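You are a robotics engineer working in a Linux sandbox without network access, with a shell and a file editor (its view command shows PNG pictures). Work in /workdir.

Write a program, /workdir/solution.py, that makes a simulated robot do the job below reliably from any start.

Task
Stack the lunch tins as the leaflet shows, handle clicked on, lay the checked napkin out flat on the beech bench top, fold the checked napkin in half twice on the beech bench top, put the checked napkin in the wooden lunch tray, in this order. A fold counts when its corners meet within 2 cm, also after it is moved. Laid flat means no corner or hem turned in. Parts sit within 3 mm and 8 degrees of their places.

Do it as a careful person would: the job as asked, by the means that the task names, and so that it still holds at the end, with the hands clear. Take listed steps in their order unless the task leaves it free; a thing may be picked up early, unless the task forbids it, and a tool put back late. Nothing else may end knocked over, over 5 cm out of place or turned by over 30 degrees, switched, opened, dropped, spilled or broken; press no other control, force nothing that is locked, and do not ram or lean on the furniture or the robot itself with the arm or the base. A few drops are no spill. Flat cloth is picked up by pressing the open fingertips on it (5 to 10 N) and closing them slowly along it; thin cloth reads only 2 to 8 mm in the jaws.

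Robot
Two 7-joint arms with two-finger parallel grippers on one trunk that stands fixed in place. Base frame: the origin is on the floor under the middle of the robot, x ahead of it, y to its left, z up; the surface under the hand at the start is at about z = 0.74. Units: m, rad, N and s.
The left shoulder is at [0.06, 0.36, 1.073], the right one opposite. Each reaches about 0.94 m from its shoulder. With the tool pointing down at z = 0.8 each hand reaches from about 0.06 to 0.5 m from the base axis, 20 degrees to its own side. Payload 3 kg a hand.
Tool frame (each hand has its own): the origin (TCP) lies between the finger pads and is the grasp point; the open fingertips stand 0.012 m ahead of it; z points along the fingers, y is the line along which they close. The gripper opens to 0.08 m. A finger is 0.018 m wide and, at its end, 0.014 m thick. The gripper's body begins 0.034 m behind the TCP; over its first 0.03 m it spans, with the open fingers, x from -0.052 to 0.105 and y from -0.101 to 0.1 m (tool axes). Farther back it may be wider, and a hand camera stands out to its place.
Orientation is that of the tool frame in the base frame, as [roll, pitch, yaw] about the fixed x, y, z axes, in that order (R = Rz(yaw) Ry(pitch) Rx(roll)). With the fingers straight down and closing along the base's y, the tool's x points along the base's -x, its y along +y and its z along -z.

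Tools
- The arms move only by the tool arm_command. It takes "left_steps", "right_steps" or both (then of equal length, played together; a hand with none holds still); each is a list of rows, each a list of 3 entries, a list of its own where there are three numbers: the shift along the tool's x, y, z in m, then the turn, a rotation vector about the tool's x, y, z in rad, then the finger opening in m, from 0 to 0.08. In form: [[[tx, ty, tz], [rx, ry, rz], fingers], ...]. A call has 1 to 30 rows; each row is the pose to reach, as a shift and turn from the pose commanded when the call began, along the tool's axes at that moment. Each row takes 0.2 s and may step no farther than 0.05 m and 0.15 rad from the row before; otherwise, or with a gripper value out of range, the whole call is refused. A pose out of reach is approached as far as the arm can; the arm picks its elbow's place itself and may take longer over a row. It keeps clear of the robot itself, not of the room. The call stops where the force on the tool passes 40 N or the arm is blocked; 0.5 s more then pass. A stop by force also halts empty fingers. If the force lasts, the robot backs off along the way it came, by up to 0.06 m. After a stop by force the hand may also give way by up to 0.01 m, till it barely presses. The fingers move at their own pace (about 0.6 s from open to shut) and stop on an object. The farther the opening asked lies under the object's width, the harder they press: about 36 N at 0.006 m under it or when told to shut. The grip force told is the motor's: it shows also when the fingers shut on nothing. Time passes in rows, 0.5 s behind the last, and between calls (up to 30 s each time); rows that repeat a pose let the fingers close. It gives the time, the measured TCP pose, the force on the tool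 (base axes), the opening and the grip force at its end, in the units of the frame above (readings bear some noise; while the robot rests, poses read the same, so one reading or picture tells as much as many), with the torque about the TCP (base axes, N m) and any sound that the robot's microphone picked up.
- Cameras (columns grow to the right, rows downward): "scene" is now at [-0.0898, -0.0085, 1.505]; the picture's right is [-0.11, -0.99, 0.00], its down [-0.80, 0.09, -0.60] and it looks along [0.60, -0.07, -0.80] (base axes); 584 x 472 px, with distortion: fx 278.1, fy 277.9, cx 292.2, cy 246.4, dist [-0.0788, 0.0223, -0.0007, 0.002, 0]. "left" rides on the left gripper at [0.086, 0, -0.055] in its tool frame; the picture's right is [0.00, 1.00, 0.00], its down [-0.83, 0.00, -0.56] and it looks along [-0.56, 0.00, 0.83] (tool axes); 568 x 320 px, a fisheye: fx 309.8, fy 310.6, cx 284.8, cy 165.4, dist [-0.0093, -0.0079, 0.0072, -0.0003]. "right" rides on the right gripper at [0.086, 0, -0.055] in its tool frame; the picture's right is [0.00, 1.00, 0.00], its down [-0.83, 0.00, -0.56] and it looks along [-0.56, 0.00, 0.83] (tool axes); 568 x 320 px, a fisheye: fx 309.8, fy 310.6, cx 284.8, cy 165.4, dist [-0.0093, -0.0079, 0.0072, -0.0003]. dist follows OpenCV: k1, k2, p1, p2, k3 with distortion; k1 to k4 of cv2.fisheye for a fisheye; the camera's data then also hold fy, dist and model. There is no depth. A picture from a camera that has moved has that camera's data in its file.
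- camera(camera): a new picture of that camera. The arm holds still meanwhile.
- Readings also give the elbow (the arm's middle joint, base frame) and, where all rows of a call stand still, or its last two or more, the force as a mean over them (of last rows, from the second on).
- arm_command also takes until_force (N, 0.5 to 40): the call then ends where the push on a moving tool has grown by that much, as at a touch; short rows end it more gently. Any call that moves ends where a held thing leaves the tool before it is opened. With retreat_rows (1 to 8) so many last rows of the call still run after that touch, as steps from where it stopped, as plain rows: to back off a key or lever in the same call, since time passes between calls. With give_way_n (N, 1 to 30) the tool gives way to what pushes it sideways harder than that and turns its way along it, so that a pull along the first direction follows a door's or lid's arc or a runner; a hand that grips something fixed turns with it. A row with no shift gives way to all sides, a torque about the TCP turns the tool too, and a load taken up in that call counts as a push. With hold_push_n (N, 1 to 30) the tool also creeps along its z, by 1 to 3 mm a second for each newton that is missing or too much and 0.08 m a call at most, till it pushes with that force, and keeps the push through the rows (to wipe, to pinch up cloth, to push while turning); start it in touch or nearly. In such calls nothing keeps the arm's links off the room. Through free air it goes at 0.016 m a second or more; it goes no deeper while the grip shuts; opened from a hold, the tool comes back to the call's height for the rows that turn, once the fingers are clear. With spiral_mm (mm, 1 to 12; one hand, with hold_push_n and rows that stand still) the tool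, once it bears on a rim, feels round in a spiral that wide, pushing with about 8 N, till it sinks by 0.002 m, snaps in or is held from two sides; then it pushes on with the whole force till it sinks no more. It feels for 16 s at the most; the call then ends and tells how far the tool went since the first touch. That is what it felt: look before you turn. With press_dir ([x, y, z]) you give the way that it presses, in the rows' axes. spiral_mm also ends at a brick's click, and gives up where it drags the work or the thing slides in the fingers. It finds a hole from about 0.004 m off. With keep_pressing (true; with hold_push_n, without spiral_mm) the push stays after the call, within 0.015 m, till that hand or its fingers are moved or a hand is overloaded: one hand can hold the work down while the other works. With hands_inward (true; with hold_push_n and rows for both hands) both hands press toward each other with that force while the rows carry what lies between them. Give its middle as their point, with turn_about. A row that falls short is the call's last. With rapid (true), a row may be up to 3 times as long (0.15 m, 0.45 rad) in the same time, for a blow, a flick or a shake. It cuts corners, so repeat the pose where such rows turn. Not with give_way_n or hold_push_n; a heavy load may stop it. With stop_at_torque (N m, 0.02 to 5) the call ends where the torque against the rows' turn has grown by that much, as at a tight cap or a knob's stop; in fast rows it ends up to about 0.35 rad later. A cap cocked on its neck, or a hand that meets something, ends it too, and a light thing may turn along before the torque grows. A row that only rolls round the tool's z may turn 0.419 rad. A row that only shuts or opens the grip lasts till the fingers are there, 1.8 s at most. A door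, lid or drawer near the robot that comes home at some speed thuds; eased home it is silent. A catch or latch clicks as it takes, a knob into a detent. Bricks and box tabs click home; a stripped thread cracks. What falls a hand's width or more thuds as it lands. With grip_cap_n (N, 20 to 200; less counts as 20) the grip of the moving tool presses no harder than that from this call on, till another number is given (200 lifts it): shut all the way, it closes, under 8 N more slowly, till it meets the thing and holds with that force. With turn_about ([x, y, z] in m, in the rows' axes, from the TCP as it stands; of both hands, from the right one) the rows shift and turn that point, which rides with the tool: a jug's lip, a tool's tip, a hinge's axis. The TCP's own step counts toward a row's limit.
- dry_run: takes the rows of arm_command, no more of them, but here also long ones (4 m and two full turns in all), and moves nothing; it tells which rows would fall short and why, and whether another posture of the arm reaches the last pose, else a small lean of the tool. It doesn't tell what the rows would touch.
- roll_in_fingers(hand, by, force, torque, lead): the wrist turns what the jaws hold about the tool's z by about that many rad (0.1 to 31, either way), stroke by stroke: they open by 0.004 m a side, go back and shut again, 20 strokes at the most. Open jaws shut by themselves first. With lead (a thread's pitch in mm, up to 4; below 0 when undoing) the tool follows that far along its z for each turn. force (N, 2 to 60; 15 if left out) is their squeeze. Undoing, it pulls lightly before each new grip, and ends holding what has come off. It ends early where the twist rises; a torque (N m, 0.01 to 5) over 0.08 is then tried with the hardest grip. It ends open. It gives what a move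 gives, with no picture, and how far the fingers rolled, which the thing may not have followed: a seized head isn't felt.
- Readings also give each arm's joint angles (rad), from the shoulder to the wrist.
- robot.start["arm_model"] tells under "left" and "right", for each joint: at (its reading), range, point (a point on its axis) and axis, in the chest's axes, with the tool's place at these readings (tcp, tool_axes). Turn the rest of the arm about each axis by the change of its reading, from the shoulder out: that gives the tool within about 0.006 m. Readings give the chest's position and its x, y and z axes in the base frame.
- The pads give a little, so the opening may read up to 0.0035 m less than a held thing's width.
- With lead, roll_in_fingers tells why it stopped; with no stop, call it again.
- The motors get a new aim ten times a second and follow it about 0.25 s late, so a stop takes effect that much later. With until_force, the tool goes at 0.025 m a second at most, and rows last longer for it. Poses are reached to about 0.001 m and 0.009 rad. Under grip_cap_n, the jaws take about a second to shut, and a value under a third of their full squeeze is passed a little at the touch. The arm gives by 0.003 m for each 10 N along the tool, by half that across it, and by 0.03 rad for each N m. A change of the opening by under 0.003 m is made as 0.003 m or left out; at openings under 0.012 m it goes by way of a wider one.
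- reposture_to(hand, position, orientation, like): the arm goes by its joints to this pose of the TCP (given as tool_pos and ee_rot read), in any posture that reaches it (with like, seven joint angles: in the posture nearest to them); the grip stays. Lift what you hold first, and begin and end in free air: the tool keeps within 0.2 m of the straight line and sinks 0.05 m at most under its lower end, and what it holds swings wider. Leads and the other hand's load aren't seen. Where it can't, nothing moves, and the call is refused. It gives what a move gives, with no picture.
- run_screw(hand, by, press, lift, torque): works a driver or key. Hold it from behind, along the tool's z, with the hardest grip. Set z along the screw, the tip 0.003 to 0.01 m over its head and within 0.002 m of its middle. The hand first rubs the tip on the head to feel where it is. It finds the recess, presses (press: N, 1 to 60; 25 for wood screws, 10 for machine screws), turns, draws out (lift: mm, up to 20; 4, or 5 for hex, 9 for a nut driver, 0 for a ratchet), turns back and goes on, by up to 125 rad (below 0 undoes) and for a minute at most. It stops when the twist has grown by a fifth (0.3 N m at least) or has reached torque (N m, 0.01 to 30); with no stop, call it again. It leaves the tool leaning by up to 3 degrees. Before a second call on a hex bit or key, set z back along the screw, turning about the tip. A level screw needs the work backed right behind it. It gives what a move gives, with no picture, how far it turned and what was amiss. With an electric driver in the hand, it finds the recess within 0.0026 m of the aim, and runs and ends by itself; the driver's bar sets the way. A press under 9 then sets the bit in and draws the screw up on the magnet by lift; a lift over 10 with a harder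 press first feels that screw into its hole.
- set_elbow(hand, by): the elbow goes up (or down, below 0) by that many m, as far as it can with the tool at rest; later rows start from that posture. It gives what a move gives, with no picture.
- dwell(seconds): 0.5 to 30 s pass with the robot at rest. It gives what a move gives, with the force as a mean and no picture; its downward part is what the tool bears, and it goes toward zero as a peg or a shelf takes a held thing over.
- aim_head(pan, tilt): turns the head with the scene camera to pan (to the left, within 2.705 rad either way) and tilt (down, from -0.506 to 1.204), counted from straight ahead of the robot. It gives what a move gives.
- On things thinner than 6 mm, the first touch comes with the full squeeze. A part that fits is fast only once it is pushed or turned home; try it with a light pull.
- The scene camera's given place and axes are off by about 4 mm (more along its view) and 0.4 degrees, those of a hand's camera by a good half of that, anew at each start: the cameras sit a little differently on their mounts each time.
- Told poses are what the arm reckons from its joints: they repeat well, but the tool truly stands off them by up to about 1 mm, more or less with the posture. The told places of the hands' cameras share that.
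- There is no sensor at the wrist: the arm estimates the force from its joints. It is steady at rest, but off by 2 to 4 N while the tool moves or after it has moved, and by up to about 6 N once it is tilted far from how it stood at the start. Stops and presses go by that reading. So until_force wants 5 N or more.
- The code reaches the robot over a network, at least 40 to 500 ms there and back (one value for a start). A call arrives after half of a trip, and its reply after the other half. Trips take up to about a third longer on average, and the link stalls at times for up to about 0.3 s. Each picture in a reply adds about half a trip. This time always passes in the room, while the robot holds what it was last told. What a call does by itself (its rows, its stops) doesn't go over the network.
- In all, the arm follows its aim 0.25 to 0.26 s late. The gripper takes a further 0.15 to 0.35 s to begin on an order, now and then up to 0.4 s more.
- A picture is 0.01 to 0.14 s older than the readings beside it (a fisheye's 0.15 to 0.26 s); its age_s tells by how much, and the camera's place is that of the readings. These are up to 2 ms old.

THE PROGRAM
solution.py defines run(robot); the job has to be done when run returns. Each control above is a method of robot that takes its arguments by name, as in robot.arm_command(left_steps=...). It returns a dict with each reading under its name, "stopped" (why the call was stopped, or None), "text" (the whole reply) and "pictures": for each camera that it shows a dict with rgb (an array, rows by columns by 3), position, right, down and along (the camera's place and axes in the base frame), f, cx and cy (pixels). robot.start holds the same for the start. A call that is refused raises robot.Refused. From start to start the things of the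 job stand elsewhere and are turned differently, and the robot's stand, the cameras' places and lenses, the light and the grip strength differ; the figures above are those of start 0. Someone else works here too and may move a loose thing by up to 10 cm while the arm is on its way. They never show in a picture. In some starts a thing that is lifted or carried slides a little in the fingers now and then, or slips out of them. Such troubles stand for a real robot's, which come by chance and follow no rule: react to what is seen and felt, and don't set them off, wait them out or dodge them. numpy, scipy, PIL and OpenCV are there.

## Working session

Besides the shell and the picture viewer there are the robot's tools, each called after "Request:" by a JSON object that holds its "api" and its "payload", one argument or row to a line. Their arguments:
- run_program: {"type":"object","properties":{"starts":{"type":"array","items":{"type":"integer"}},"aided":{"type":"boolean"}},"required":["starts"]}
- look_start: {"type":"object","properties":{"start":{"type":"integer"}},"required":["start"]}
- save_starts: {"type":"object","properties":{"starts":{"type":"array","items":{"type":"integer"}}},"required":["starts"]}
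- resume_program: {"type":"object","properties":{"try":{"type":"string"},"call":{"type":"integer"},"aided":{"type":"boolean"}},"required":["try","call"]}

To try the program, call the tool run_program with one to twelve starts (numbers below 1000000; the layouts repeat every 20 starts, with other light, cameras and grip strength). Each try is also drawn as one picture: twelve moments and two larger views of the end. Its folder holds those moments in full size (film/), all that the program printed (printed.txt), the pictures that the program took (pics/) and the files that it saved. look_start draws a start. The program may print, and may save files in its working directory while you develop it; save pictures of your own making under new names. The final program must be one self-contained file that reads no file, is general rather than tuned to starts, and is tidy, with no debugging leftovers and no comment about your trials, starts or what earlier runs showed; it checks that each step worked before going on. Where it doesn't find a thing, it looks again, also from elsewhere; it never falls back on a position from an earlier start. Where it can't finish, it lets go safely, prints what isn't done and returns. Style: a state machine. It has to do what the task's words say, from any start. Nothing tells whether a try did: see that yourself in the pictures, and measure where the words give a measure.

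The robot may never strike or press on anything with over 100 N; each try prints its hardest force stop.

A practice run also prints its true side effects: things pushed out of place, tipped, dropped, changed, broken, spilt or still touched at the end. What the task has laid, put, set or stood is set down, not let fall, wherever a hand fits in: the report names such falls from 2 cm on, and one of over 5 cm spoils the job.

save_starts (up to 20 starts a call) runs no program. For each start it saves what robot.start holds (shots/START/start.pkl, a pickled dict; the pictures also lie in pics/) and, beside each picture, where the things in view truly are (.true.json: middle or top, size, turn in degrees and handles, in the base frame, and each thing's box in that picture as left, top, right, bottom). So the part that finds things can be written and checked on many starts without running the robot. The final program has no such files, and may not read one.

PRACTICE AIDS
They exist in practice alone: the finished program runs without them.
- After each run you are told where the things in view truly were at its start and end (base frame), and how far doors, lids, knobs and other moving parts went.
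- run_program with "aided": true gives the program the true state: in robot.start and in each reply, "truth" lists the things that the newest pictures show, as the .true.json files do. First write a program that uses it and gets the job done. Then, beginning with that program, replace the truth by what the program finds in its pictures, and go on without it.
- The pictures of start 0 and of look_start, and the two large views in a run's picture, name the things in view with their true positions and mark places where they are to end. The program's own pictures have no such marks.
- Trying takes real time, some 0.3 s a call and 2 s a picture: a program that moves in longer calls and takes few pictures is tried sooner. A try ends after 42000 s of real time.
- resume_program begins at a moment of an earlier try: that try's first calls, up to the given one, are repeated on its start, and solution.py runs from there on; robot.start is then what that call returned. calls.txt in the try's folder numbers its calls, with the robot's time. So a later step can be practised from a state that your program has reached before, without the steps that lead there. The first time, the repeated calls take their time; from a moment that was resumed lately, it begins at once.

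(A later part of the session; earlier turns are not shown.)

```bash
cd /workdir; cat dev/p1_core.py dev/p2_arms.py
```

```text
"""Stack the lunch tins, then flatten the napkin, fold it twice and put it in the tray."""
from dataclasses import dataclass, replace

import cv2
import numpy as np
from scipy import ndimage, optimize
from scipy.spatial.transform import Rotation

HANDS = ("left", "right")
SIDE = {"left": 1.0, "right": -1.0}
BENCH_Z = 0.74
FINGERTIP = 0.0125
OPEN = 0.08
CAMERA_AT = np.array([0.086, 0.0, -0.055])
CAMERA_ALONG = np.array([-0.56, 0.0, 0.83]) / np.hypot(0.56, 0.83)
UP = np.array([0.0, 0.0, 1.0])


class Trouble(Exception):
    """A step did not work."""


# ---------------------------------------------------------------- geometry

def vec(*parts):
    return np.hstack(parts).astype(float)


def unit(v):
    return np.asarray(v, float) / (np.linalg.norm(v) + 1e-12)


def dist(a, b):
    return float(np.linalg.norm(np.subtract(a, b)))


def heading(angle):
    return np.array([np.cos(angle), np.sin(angle)])


def bearing(v):
    return float(np.arctan2(v[1], v[0]))


def across(v):
    return np.array([-v[1], v[0]])


def nearest_angle(angle, wish, period=np.pi):
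    """The angle plus whole periods that lies nearest to the wished one."""
    return wish + (angle - wish + period / 2) % period - period / 2


def turn(rotvec):
    return Rotation.from_rotvec(rotvec).as_matrix()


@dataclass(frozen=True)
class Pose:
    """A tool pose: fingers down with the camera facing yaw, then leaned by a level rotation vector."""
    point: np.ndarray
    yaw: float
    opening: float = OPEN
    lean: tuple = (0.0, 0.0)

    @property
    def axes(self):
        return turn(vec(self.lean, 0)) @ turn(UP * self.yaw) @ np.diag([-1.0, 1.0, -1.0])

    def but(self, **changes):
        return replace(self, **changes)

    def shifted(self, x=0.0, y=0.0, z=0.0):
        return self.but(point=self.point + (x, y, z))

    def at_height(self, z):
        return self.but(point=vec(self.point[:2], z))

    def pitched(self, angle):
        """Leaned about the line of the jaws; above 0 the fingertips swing the way the camera faces."""
        return self.but(lean=self.lean - angle * across(heading(self.yaw)))

    def toward(self, goal, share):
        return Pose(self.point + (goal.point - self.point) * share, self.yaw + (goal.yaw - self.yaw) * share,
                    goal.opening, self.lean + np.subtract(goal.lean, self.lean) * share)

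    def within_reach(self, hand, level_jaws=False):
        """Leaned no more than the arm needs to get there with its elbow up."""
        shoulder = vec(0.06, 0.36 * SIDE[hand], 1.073)
        hinge = across(heading(self.yaw) if level_jaws else unit((self.point - shoulder)[:2]))

        def strain(pose):
            fingers = pose.axes[:, 2]
            flange = pose.point - 0.21 * fingers - shoulder
            along = flange @ fingers
            span = np.hypot(along, np.linalg.norm(flange - along * fingers) - 0.088)
            return max(0.285 - span, span - 0.705, 0)

        angles = sorted(np.arange(-15, 16) * 0.04, key=abs)
        return min((self.but(lean=self.lean + hinge * a) for a in angles), key=strain)


def viewpoint(target, distance, yaw, slant=0.0, opening=OPEN):
    """The pose from which the hand's camera looks at a point, slanted forward from straight down."""
    pose = Pose(np.zeros(3), yaw, opening).pitched(slant - np.arctan2(-CAMERA_ALONG[0], CAMERA_ALONG[2]))
    return pose.but(point=target - pose.axes @ (CAMERA_AT + CAMERA_ALONG * distance))


def easy_yaw(hand, yaw):
    """Of two opposite ways to hold the hand, the one that suits its wrist."""
    return nearest_angle(yaw, -SIDE[hand] * 0.8)


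# ---------------------------------------------------------------- pictures

class View:
    """One picture with its camera model."""

    def __init__(self, picture):
        self.rgb = np.asarray(picture["rgb"])
        self.place = np.array(picture["position"], float)
        u, _, vt = np.linalg.svd(np.array([picture[k] for k in ("right", "down", "along")], float))
        self.axes = u @ vt
        self.focal = np.array([picture["f"], picture.get("fy", picture["f"])])
        self.centre = np.array([picture["cx"], picture["cy"]])
        self.lens = np.array(picture["dist"], float)
        self.fisheye = picture["model"] == "fisheye"
        self.clear = np.ones(self.rgb.shape[:2], np.float32)

    def hide_fingers(self, point, axes, opening):
        for side in (-1, 1):
            outline = [[x, side * (opening / 2 + y), z] for x in (-0.013, 0.013)
                       for y, z in ((-0.002, 0.014), (0.017, 0.014), (0.05, -0.03), (0.0, -0.03))]
            pixels = self.project(point + np.array(outline) @ axes.T)
            cv2.fillConvexPoly(self.clear, cv2.convexHull(np.int32(pixels)), 0)

    def project(self, points):
        """Pixels of points in the base frame."""
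        q = (np.asarray(points, float) - self.place) @ self.axes.T
        k = self.lens
        if self.fisheye:
            r = np.hypot(q[..., 0], q[..., 1]) + 1e-12
            t = np.arctan2(r, q[..., 2])
            xy = q[..., :2] * (t * np.polyval([*k[::-1], 1], t * t) / r)[..., None]
        else:
            x, y = np.moveaxis(np.clip(q[..., :2] / np.maximum(q[..., 2:], 1e-3), -2, 2), -1, 0)
            r2 = x * x + y * y
            g = np.polyval([k[4], k[1], k[0], 1], r2)
            xy = np.stack([x * g + 2 * k[2] * x * y + k[3] * (r2 + 2 * x * x),
                           y * g + k[2] * (r2 + 2 * y * y) + 2 * k[3] * x * y], -1)
        return xy * self.focal + self.centre

    def sample(self, points, image=None):
        """The picture's values at a two-dimensional array of points."""
        uv = self.project(points).astype(np.float32)
        return cv2.remap(self.rgb if image is None else image, uv[..., 0], uv[..., 1], cv2.INTER_LINEAR)


class Plan:
    """A picture redrawn as a map of one level plane; rows run along x, columns along y."""

    def __init__(self, view, middle, half, z, cell):
        steps = np.arange(-round(half / cell), round(half / cell) + 1) * cell
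        self.origin, self.cell, self.z = np.asarray(middle[:2]) + steps[0], cell, z
        self.xy = np.stack(np.meshgrid(middle[0] + steps, middle[1] + steps, indexing="ij"), -1)
        points = np.dstack([self.xy, np.full(self.xy.shape[:2], z)])
        self.rgb = view.sample(points).astype(np.float32)
        self.seen = view.sample(points, view.clear) > 0.99

    def place(self, index):
        return self.origin + np.asarray(index, float) * self.cell

    def at(self, image, xy):
        """Values of a map-sized image at places."""
        index = np.moveaxis((np.asarray(xy) - self.origin) / self.cell, -1, 0)
        return ndimage.map_coordinates(image.astype(np.float32), index, order=1)

    def grown(self, mask, by):
        """The mask grown by a distance, or shrunk where that is below 0."""
        if by < 0:
            return ~self.grown(~mask, -by)
        return cv2.distanceTransform((~mask).astype(np.uint8), cv2.DIST_L2, 5) * self.cell <= by

    def closed(self, mask, by):
        return self.grown(self.grown(mask, by), -by)

    def opened(self, mask, by):
        return self.grown(self.grown(mask, -by), by)


def chroma(rgb):
    """How much redder than green and how much greener than blue the colours are, as logarithms."""
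    r, g, b = np.moveaxis(np.log(rgb + 6.0), -1, 0)
    return r - g, g - b


def largest_patch(mask, weight=None):
    labels, count = ndimage.label(mask)
    if not count:
        return mask
    sizes = ndimage.sum(mask if weight is None else weight, labels, range(1, count + 1))
    return labels == 1 + int(np.argmax(sizes))


# ---------------------------------------------------------------- the arms

class Arms:
    """Moves the hands through poses and keeps track of what they were last told."""

    def __init__(self, robot):
        self.robot = robot
        self.reading = robot.start
        self.pose = {h: Pose(np.zeros(3), -SIDE[h] * 1.2, min(max(self.width(h), 0.0), OPEN)) for h in HANDS}
        self.pose = {h: self.measured(h) for h in HANDS}

    def width(self, hand):
        return self.reading[hand + "_gripper_width"]

    def force(self, hand):
        return np.array(self.reading[hand + "_wrist_force"])

    def measured(self, hand):
        axes = Rotation.from_euler("xyz", self.reading[hand + "_ee_rot"]).as_matrix()
        lean = unit(np.cross(-UP, axes[:, 2])) * np.arccos(np.clip(-axes[2, 2], -1, 1))
        yaw = nearest_angle(bearing(-(turn(-lean) @ axes)[:, 0]), self.pose[hand].yaw, 2 * np.pi)
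        return Pose(np.array(self.reading[hand + "_tool_pos"], float), yaw, self.pose[hand].opening, lean[:2])

    def play(self, rows, **options):
        """Send poses of 0.2 s each; returns why the robot stopped early, or None."""
        for first in range(0, len(next(iter(rows.values()))), 30):
            steps = {}
            for hand, poses in rows.items():
                origin, back = self.pose[hand].point, self.pose[hand].axes.T
                steps[hand + "_steps"] = [
                    [(back @ (p.point - origin)).tolist(), Rotation.from_matrix(back @ p.axes).as_rotvec().tolist(),
                     float(p.opening)] for p in poses[first:first + 30]]
            self.reading = self.robot.arm_command(**steps, **options)
            stopped = self.reading["stopped"]
            for hand, poses in rows.items():
                self.pose[hand] = poses[first:first + 30][-1]
                if stopped or "hold_push_n" in options or "give_way_n" in options:
                    self.pose[hand] = self.measured(hand)
            if stopped:
                return stopped
        return None

    def rows(self, routes, speed):
        """Cut routes with equal numbers of waypoints into rows that the hands play together."""
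        rows = {hand: [] for hand in routes}
        last = {hand: self.pose[hand] for hand in routes}
        for goals in zip(*routes.values()):
            goals = dict(zip(routes, goals))
            need = max(max(dist(last[h].point, g.point) / (0.2 * speed),
                           (abs(g.yaw - last[h].yaw) + dist(g.lean, last[h].lean)) / 0.14) for h, g in goals.items())
            count = max(int(np.ceil(need - 1e-6)), 1)
            for hand, goal in goals.items():
                rows[hand] += [last[hand].toward(goal, (k + 1) / count) for k in range(count)]
            last = goals
        return rows

    def follow(self, routes, speed=0.24, ease=0, leeway=0.02, **options):
        """Move hands along waypoints, the last stretch in at least ease rows; any stop on the way is trouble."""
        routes = {hand: list(route) for hand, route in routes.items()}
        for hand, route in routes.items():
            before = ([self.pose[hand]] + route)[-2]
            route[-1:-1] = [before.toward(route[-1], k / ease) for k in range(1, ease)]
        stopped = self.play(self.rows(routes, speed), **options)
        if stopped:
            raise Trouble(stopped)
        for hand in routes:
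            short = dist(self.measured(hand).point, self.pose[hand].point)
            if short > 0.02:
                self.pose[hand] = self.measured(hand)
            if short > leeway:
                raise Trouble(f"the {hand} hand fell short")

    def go(self, hand, *route, **options):
        self.follow({hand: route}, **options)

    def look(self, camera):
        view = View(self.robot.camera(camera=camera)["pictures"][camera])
        if camera in HANDS:
            pose = self.measured(camera)
            view.hide_fingers(pose.point, pose.axes, self.width(camera))
        return view
```

```bash
cd /workdir; cat dev/p4_clothsee.py dev/dbg.py dev/x_cloth3.py
```

```text
# ---------------------------------------------------------------- seeing the napkin

NAPKIN = 0.35
CHECK = NAPKIN / 24


class Corner:
    """A point of the napkin's outline: its place, the way into the cloth, and its angle."""

    def __init__(self, tip, inward, angle, flaw):
        self.tip, self.inward, self.angle, self.flaw = tip, inward, angle, flaw

    def inside(self, depth):
        return self.tip + self.inward * depth

    def hems(self, first):
        """The ways along its two hems, beginning with the one nearer to a given way."""
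        ways = [heading(bearing(self.inward) + side * self.angle / 2) for side in (-1, 1)]
        return sorted(ways, key=lambda way: -way @ first)


class Cloth:
    """The napkin as it shows in a plan."""

    def __init__(self, plan, avoid=()):
        self.plan = plan
        self.seen = plan.seen.copy()
        for centre, radius in avoid:
            self.seen &= np.linalg.norm(plan.xy - centre, axis=-1) > radius
        self.mask = self._segment()
        self.area = self.mask.sum() * plan.cell ** 2
        contours, _ = cv2.findContours(self.mask.astype(np.uint8), cv2.RETR_EXTERNAL, cv2.CHAIN_APPROX_NONE)
        self.outline = plan.place(contours[0][:, 0, ::-1]) if contours else np.zeros((0, 2))
        unseen = plan.grown(~np.pad(self.seen[1:-1, 1:-1], 1), 0.004)
        self.cut = plan.at(unseen, self.outline) > 0
        self.middle = plan.xy[self.mask].mean(0) if self.area else None

    def _segment(self):
        plan = self.plan
        redness, yellowness = chroma(cv2.GaussianBlur(plan.rgb, (0, 0), 0.8))
        red = self.seen & (redness > 0.3) & (redness - 2.2 * yellowness > 0.2)
        red = plan.opened(red, 0.002)
        core = largest_patch(plan.closed(red, 0.014), red)
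        pale = plan.grown(core, -0.004) & (redness < 0.3)
        if not pale.any():
            return np.zeros_like(core)
        unclipped = pale & (plan.rgb[..., 1] < 248)
        white = np.median(yellowness[unclipped if unclipped.sum() > 30 else pale])
        woody = yellowness - white - 0.2 * np.clip(redness, 0, None)
        glare = (plan.rgb[..., 1] > 243) | (plan.rgb[..., 0] > 250) & (redness < 0.12)
        cloth = self.seen & (red | (woody < 0.09) & ~glare) & plan.grown(core, 1.6 * CHECK)
        cloth = plan.opened(ndimage.binary_fill_holes(cloth | core), 0.003)
        return ndimage.binary_fill_holes(largest_patch(plan.closed(cloth, 0.012), core))

    def corners(self, arm=0.04):
        """Places where two fairly straight stretches of the outline meet in a point."""
        if len(self.outline) < 60:
            return []
        ring = np.vstack([self.outline, self.outline[:1]])
        run = np.r_[0, np.cumsum(np.linalg.norm(np.diff(ring, axis=0), axis=1))]
        spots = np.arange(0, run[-1], 0.002)
        ring = np.stack([np.interp(spots, run, ring[:, k]) for k in (0, 1)], -1)
        cut = np.interp(spots, run[:-1], self.cut) > 0
        n = int(arm / 0.002)
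        chord = (np.roll(ring, n, 0) + np.roll(ring, -n, 0)) / 2
        sharpness = np.linalg.norm(chord - ring, axis=1) * (self.plan.at(self.mask, (chord + ring) / 2) > 0.5)
        peaks = (sharpness == ndimage.maximum_filter1d(sharpness, n + 1, mode="wrap")) & (sharpness > 0.35 * arm)
        found = []
        for i in np.flatnonzero(peaks):
            if cut[(i + np.arange(-n // 2, n // 2 + 1)) % len(ring)].any():
                continue
            sides = [ring[(i + s * np.arange(5, n + 5)) % len(ring)] for s in (-1, 1)]
            ways = [unit(np.linalg.svd(p - p.mean(0))[2][0]) for p in sides]
            ways = [w * np.sign(w @ (p.mean(0) - ring[i])) for w, p in zip(ways, sides)]
            normals = np.array([across(w) for w in ways])
            tip = np.linalg.lstsq(normals, [m @ p.mean(0) for m, p in zip(normals, sides)], rcond=None)[0]
            flaw = max(np.abs((p - tip) @ m).max() for m, p in zip(normals, sides))
            if dist(tip, ring[i]) > 0.018:
                tip, flaw = ring[i], flaw + 0.01
            found.append(Corner(tip, unit(ways[0] + ways[1]), np.arccos(np.clip(ways[0] @ ways[1], -1, 1)), flaw))
        return found


# ---- development only
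import os, pickle
START=int(os.getcwd().split('start')[-1].split('_')[0]) if 'start' in os.getcwd().split('/')[-1] else 0
def log(*a):
    with open('log.txt','a') as f: print(*[np.round(x,4).tolist() if isinstance(x,(np.ndarray,float)) else x for x in a],file=f)
class Spy:
    def __init__(s,robot):
        s.r=robot; s.start=robot.start; s.Refused=robot.Refused; s.last=robot.start; s.n=0; s.truth={t['name']:t for t in robot.start.get('truth',[])}; s.calls=0; s.cloth=0
    def __getattr__(s,name):
        def call(**k):
            r=getattr(s.r,name)(**k); s.calls+=1
            if 't' in r: s.last=r
            if r.get('stopped'): log('   [%d t=%.1f] %s'%(s.calls,s.last['t'],r['stopped'][:90]))
            if name=='camera':
                import inspect
                fn=[f.function for f in inspect.stack()[1:6] if not f.function.startswith(('look','<','view','glance'))][0]
                for t in r.get('truth',[]): s.truth[t['name']]=t
                d=dict(r); d['readings']={a:b for a,b in s.last.items() if a not in('pictures','truth')}
                pickle.dump(d,open('%03d_%s.pkl'%(s.calls,fn),'wb'))
                t=next((t for t in r.get('truth',[]) if 'napkin' in t['name']),None)
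                if t and s.cloth:
                    c=np.array(t['own_corners']); 
                    log('   [%d t=%.1f] %s open %.2f top %.3f'%(s.calls,s.last['t'],fn,t['lies_open'],t['top_z']),str(np.int32(c*1000-[0,0,741]).tolist()).replace(' ',''))
            return r
        return call

TOUCH = BENCH_Z + FINGERTIP
def run(robot):
    robot=Spy(robot); a=Arms(robot); T=robot.truth
    V=[0,1,3,7,8,9,10,11,13,14,16,18].index(START%20); G,LAP=[(0.03,0.004),(0.036,0.006),(0.044,0.006),(0.036,0.010)][V%4]
    bx,by=T['beech bench top']['top'][:2]
    xc,yc=site=vec(min(bx-0.13,0.55),by-0.10)
    stack=np.array(T['green lunch carrier']['centre'][:2])
    avoid=[(np.array(T['brown prep board']['centre'][:2]),0.17)]
    t=T['wooden lunch tray']; c=np.array(t['centre'][:2]); yaw=nearest_angle(np.radians(t['yaw']),0,np.pi/2)
    wall=lambda c,y,z,g:Pose(vec(c+heading(y)*0.1225,z),y+np.pi/2,g)
    park=Pose(vec(0.47,by+0.36,1.08),-0.5)
    a.follow({'right':[wall(c,yaw,0.85,0.04),wall(c,yaw,0.78,0.04),wall(c,yaw,0.766,0.04)],'left':[park]*3})
    a.go('right',wall(c,yaw,0.766,0),grip_cap_n=40)
    tray=vec(bx-0.21,by-0.47)
    a.go('right',wall(tray,0,0.766,0),speed=0.15)
    a.go('right',wall(tray,0,0.766,0.035),wall(tray,0,0.766,0.035),wall(tray,0,0.86,0.035))
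    robot.cloth=1; log('V',V,site)
    def lookscene(): a.look('scene')
    def snap(n):
        log(n,'w',a.width('left'),a.width('right')); lookscene()
    def lookover(at=None,d=0.54):
        at=site+[0.02,0] if at is None else at
        up=lambda h:a.pose[h].at_height(max(a.pose[h].point[2],0.95)).within_reach(h)
        a.follow({'right':[up('right'),viewpoint(vec(at,BENCH_Z),d,0,0.1)],'left':[up('left'),park]})
        return Cloth(Plan(a.look('right'),at,0.33,BENCH_Z+0.002,0.0015),avoid)
    def pinch(grips,force=9,layers=1,roll=0):
        grips={h:g.at_height(TOUCH+0.002*layers+0.001).within_reach(h,True) for h,g in grips.items()}
        grips={h:g.shifted(z=0.009*np.hypot(*g.lean)) for h,g in grips.items()}
        a.follow({h:[g.shifted(z=0.08),g.shifted(z=0.03),g.shifted(z=0.011),g] for h,g in grips.items()},ease=3)
        t0=a.reading['t']; f0=[round(a.force(h)[2],1) for h in grips]
        if roll:
            g=grips['right']; R=lambda o:g.but(opening=o,lean=g.lean+heading(g.yaw)*np.sign(roll)*min(abs(roll)/(o+0.014),0.14),point=g.point-[0,0,0.002])
            rows={'right':[R(g.opening)]*5+[R(g.opening*k) for k in (0.75,0.5,0.25,0)]}
        else: rows={h:[g]*4+[g.but(opening=0)] for h,g in grips.items()}
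        st=a.play(rows,hold_push_n=force,grip_cap_n=40)
        d=[(h,a.width(h),round(float(a.pose[h].point[2]),4),float(round(a.force(h)[2],1)),round(float(np.hypot(*g.lean)),2)) for h,g in grips.items()]
        dt=a.reading['t']-t0
        a.play(a.rows({h:[a.pose[h].shifted(z=0.015),a.pose[h].shifted(z=0.04)] for h in grips},0.13))
        log('  pinch dt %.1f'%dt,np.array(f0),d,'->',[a.width(h) for h in grips])
        return all(a.width(h)>0.0012 for h in grips)
    def at_corner(h,k,depth,g): return Pose(vec(k.inside(depth),0),easy_yaw(h,bearing(k.inward)),g)
    def at_hem(h,k,way,g=None,lap=None):
        g=g or G; lap=lap or LAP
        v,u=k.hems(way); n=across(v)*np.sign(across(v)@u)
        return Pose(vec(k.tip+n*(g/2+lap)+v*0.016,0),nearest_angle(bearing(v),-SIDE[h]*np.pi/2),g)
    def release(hands,style='plain',out=None,g=0.04):
        if style=='push':
            a.play({h:[a.pose[h]]*4+[a.pose[h].but(opening=g)] for h in hands},hold_push_n=5)
            log('  pushrel',[a.pose[h].point[2] for h in hands])
            a.follow({h:[a.pose[h].shifted(z=0.02),a.pose[h].shifted(z=0.1)] for h in hands})
        elif style=='sweep':
            a.follow({h:[a.pose[h].but(opening=g),a.pose[h].but(opening=g).shifted(*out[h]*0.025),a.pose[h].but(opening=g).shifted(*out[h]*0.05,0.005),a.pose[h].but(opening=g).shifted(*out[h]*0.06,0.05),a.pose[h].but(opening=g).shifted(*out[h]*0.06,0.1)] for h in hands})
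        else:
            a.follow({h:[a.pose[h].but(opening=g),a.pose[h].but(opening=g).shifted(z=0.02),a.pose[h].but(opening=g).shifted(z=0.1)] for h in hands})
    def grade(k): return abs(k.angle-np.pi/2)+60*k.flaw
    def tauten(most):
        l,r=a.pose['left'],a.pose['right']; d=(most-dist(l.point,r.point))/2; u=unit(l.point-r.point)
        st=a.play(a.rows({'left':[l.shifted(*u*d)],'right':[r.shifted(*-u*d)]},0.02),until_force=6)
        if st:
            for h in HANDS: a.pose[h]=a.measured(h)
        s=dist(a.measured('left').point,a.measured('right').point)
        log('  taut',s,a.force('left'),a.force('right'),a.width('left'),a.width('right'),bool(st)); return s
    def both(x,z,span,yaw,y=None):
        return {h:Pose(vec(x,(yc if y is None else y)+SIDE[h]*span/2,z),-SIDE[h]*yaw,0).within_reach(h) for h in HANDS}
    def carry(*stops,**k): a.follow({h:[s[h] for s in stops] for h in HANDS},**k)
    def lay(s,first=False):
        yw=np.pi/2; span=0.312
        carry({h:a.pose[h].shifted(z=0.05) for h in HANDS},both(xc-s*0.23,1.115,0.285,yw))
        if first and V%2: span=tauten(0.33)-0.008
        else: carry(both(xc-s*0.23,1.115,span,yw))
        snap('edge')
        if min(a.width(h) for h in HANDS)<0.0012: raise Trouble('slipped')
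        carry(both(xc-s*0.11,1.045,span,yw),both(xc+s*0.125,0.795,span,yw),both(xc+s*0.16,0.768,span,yw),both(xc+s*0.165,0.762,span,yw))
        release(HANDS,['plain','sweep'][V//2%2],{h:vec(s,0) for h in HANDS})
    def unfold():
        for n in range(4):
            C=lookover(vec(bx-0.12,by-0.05) if not tried else None,0.40 if not tried else 0.54)
            k=min(C.corners(),key=lambda k:grade(k)-0.4*k.inward[1])
            d,g=[(0.034,0.07),(0.04,0.08),(0.03,0.06)][(V+n)%3]
            log('first',k.tip,k.angle,d,g)
            if pinch({'right':at_corner('right',k,d,g)},layers=2): break
        else: raise Trouble('first')
        tried.append(1)
        P=lambda y,z:Pose(vec(xc-0.05,yc+y,z),np.pi/2,0).within_reach('right')
        a.go('right',a.pose['right'].shifted(z=0.06),P(0.04,1.12),P(0.15,1.25))
        snap('hang')
        if a.width('right')<0.0012: raise Trouble('slipped')
        a.go('right',P(0.02,1.16),P(-0.22,0.94),P(-0.28,0.89))
        for n in range(3):
            a.go('left',viewpoint(vec(xc-0.03,yc+0.04,BENCH_Z),0.33,-np.pi/2,0.25).within_reach('left'),leeway=0.1)
            def tip(): return Cloth(Plan(a.look('left'),vec(xc,yc+0.05),0.22,BENCH_Z+0.006,0.001),avoid)
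            C=tip(); hold=a.pose['right'].point[:2]
            k=max(C.corners(),key=lambda k:dist(k.tip,hold)-0.04*grade(k))
            style=(V//4+n)%3
            log('tip',k.tip,k.angle,k.flaw,style)
            if pinch({'left':[at_hem('left',k,vec(-1,0)),at_hem('left',k,vec(1,0)),at_corner('left',k,0.031,0.07)][style]}): break
        else: raise Trouble('tip')
        span=0.41
        carry({h:a.pose[h].shifted(y=-SIDE[h]*0.01,z=0.03) for h in HANDS},both(xc-0.15,1.04,span,np.pi/2))
        snap('diag')
        if min(a.width(h) for h in HANDS)<0.0012: raise Trouble('slipped')
        carry(both(xc-0.07,0.97,span,np.pi/2),both(xc+0.07,0.81,span,np.pi/2),both(xc+0.11,0.785,span-0.01,np.pi/2))
        release(['right'])
        for n in range(3):
            a.go('right',a.pose['right'].at_height(0.92),viewpoint(vec(xc-0.08,yc-0.03,BENCH_Z),0.32,0.5,0.1).within_reach('right'),leeway=0.1)
            def apex(): return Cloth(Plan(a.look('right'),vec(xc-0.1,yc),0.2,BENCH_Z+0.002,0.001),avoid)
            k=min(apex().corners(),key=lambda k:k.tip[0]+0.03*grade(k))
            style=(V//3+n)%2
            log('apex',k.tip,k.angle,style)
            if pinch({'right':[at_hem('right',k,vec(0,1)),at_corner('right',k,0.025,0.032)][style]},layers=2): break
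        else: raise Trouble('apex')
        lay(-1,True)
    def square(C):
        ks=C.corners(); out={}
        for sx in (-1,1):
            for h in HANDS:
                c=[k for k in ks if k.inward@vec(sx,SIDE[h])<-0.9]
                if c: out[sx,h]=max(c,key=lambda k:k.tip@vec(sx,SIDE[h]))
        log('square %.3f'%(C.area/NAPKIN**2),{k:(np.round(v.tip,3).tolist(),int(np.degrees(v.angle))) for k,v in out.items()})
        return out
    def arc(ends,n=12,rise=0.36):
        route={}
        for h,e in ends.items():
            p=a.pose[h]; L=dist(p.point,e.point)
            route[h]=[p.toward(e,(1-np.cos(np.pi*k/n))/2).shifted(z=rise*L*np.sin(np.pi*k/n)) for k in range(1,n)]+[e]
        a.follow(route,ease=2)
    def letgo():
        a.play(a.rows({h:[a.pose[h].at_height(min(a.pose[h].point[2],0.86)) if a.width(h)>0.0012 and a.width(h)<0.02 else a.pose[h]] for h in HANDS},0.2)); release(HANDS)
    tried=[]; fresh=True
    for n in range(5):
        try:
            if fresh: unfold()
            C=lookover(); K=square(C); fresh=False
            if len(K)==4 and C.area>0.965*NAPKIN**2: break
            pairs=[sx for sx in (-1,1) if (sx,'left') in K and (sx,'right') in K and abs(dist(K[sx,'left'].tip,K[sx,'right'].tip)-NAPKIN)<0.04]
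            if not pairs or C.area<0.6*NAPKIN**2: fresh=True; continue
            sx=min(pairs,key=lambda sx:grade(K[sx,'left'])+grade(K[sx,'right'])+10*abs(dist(K[sx,'left'].tip,K[sx,'right'].tip)-NAPKIN)+0.1*sx)
            log('relay',sx)
            if pinch({h:at_hem(h,K[sx,h],vec(0,-SIDE[h])) for h in HANDS}): lay(sx)
            else: letgo()
        except (Trouble,ValueError) as e:
            log('TROUBLE',e); letgo(); fresh=True
    else: print('not flat'); return
    # fold 1
    sx=1 if V%3 else -1
    for n in range(3):
        grips={h:at_hem(h,K[sx,h],vec(0,-SIDE[h]),G+0.006*n,LAP+0.002*n) for h in HANDS}; ends={}; out={}
        inset=[0.002,0.010][V%2]
        for h,o in (('left','right'),('right','left')):
            u=unit(K[-sx,h].tip-K[sx,h].tip); v=unit(K[-sx,o].tip-K[-sx,h].tip)
            ends[h]=Pose(vec(K[-sx,h].tip-u*inset+v*0.016,TOUCH+0.011),nearest_angle(bearing(v),-SIDE[h]*np.pi/2),0).within_reach(h); out[h]=u
        if pinch(grips): break
        a.follow({h:[a.pose[h].at_height(0.765)] for h in HANDS},ease=2); release(HANDS); K=square(lookover())
        if len(K)<4: print('lost'); return
    log('fold1',sx,inset,['plain','sweep'][V//2%2])
    arc(ends); snap('fold1held')
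    release(HANDS,['plain','sweep'][V//2%2],out)
    # fold 2
    for n in range(3):
        C=lookover(site-[sx*0.07,0],0.42); K=square(C)
        if len(K)<4: print('no strip'); return
        m0=(K[-1,'right'].tip+K[1,'right'].tip)/2; m1=(K[-1,'left'].tip+K[1,'left'].tip)/2; u=unit(m1-m0)
        f2=(V+n)%6; log('fold2',f2); yw=bearing(u)-np.pi/2
        d,g,F,yw,roll=[(0.036,0.06,9,yw,0),(0.048,0.08,9,yw,0),(0.022,0.06,9,yw,0.0045),(0.02,0.08,9,yw+np.pi/2,0),(0.036,0.06,16,yw,0),(0.032,0.08,9,yw,0.006)][f2]
        pinch({'right':Pose(vec(m0+u*d,0),yw,g)},force=F,layers=2,roll=roll); snap('fold2pinched')
        if a.width('right')>0.003: break
        a.go('right',a.pose['right'].at_height(0.768),ease=2); release(['right'],'sweep',{'right':-u})
    else: print('no double grasp'); return
    e=Pose(vec(m1-u*0.012,TOUCH+0.018),yw,0).within_reach('right')
    arc({'right':e}); snap('fold2held')
    release(['right'],'sweep',{'right':u},g=0.05)
    C=lookover(m1-u*0.08,0.36); K=square(C)
    if len(K)<4: print('no packet'); return
    # transfer
    tr=V%4; log('transfer',tr)
    m0=(K[-1,'right'].tip+K[1,'right'].tip)/2; mid=np.mean([k.tip for k in K.values()],0); u=unit(mid-m0)
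    if tr==0: grip=Pose(vec(m0+u*0.02,0),bearing(u),0.07)
    if tr==1: grip=Pose(vec(m0+u*0.02,0),bearing(u)-np.pi/2,0.07)
    if tr==2: grip=Pose(vec(mid,0),bearing(u),0.08)
    if tr==3: grip=Pose(vec(K[-sx,'left'].inside(0.032),0),easy_yaw('right',bearing(K[-sx,'left'].inward)),0.08)
    pinch({'right':grip},layers=4 if tr<3 else 1); snap('carrypinched')
    p=a.pose['right']; e=p.but(point=vec(tray+(p.point[:2]-mid),TOUCH+0.022)).within_reach('right')
    if tr<2: a.go('right',p.shifted(y=-0.03,z=0.04),e.shifted(y=0.2,z=0.09),e.shifted(y=0.03,z=0.04),e.shifted(z=0.005),e,speed=0.15)
    if tr==2: a.go('right',p.shifted(z=0.10),e.shifted(z=0.13),e.shifted(z=0.005),e,speed=0.15)
    if tr==3:
        w=-K[-sx,'left'].inward
        a.go('right',*[q.within_reach('right') for q in (p.shifted(*-w*0.08,0.14),p.shifted(*-w*0.12,0.27),e.shifted(*-w*0.22,0.28),e.shifted(*-w*0.2,0.22),e.shifted(*-w*0.02,0.02),e)],speed=0.2)
    snap('inheld')
    release(['right'],g=0.04)
    lookover(tray,0.36); print('done')
```

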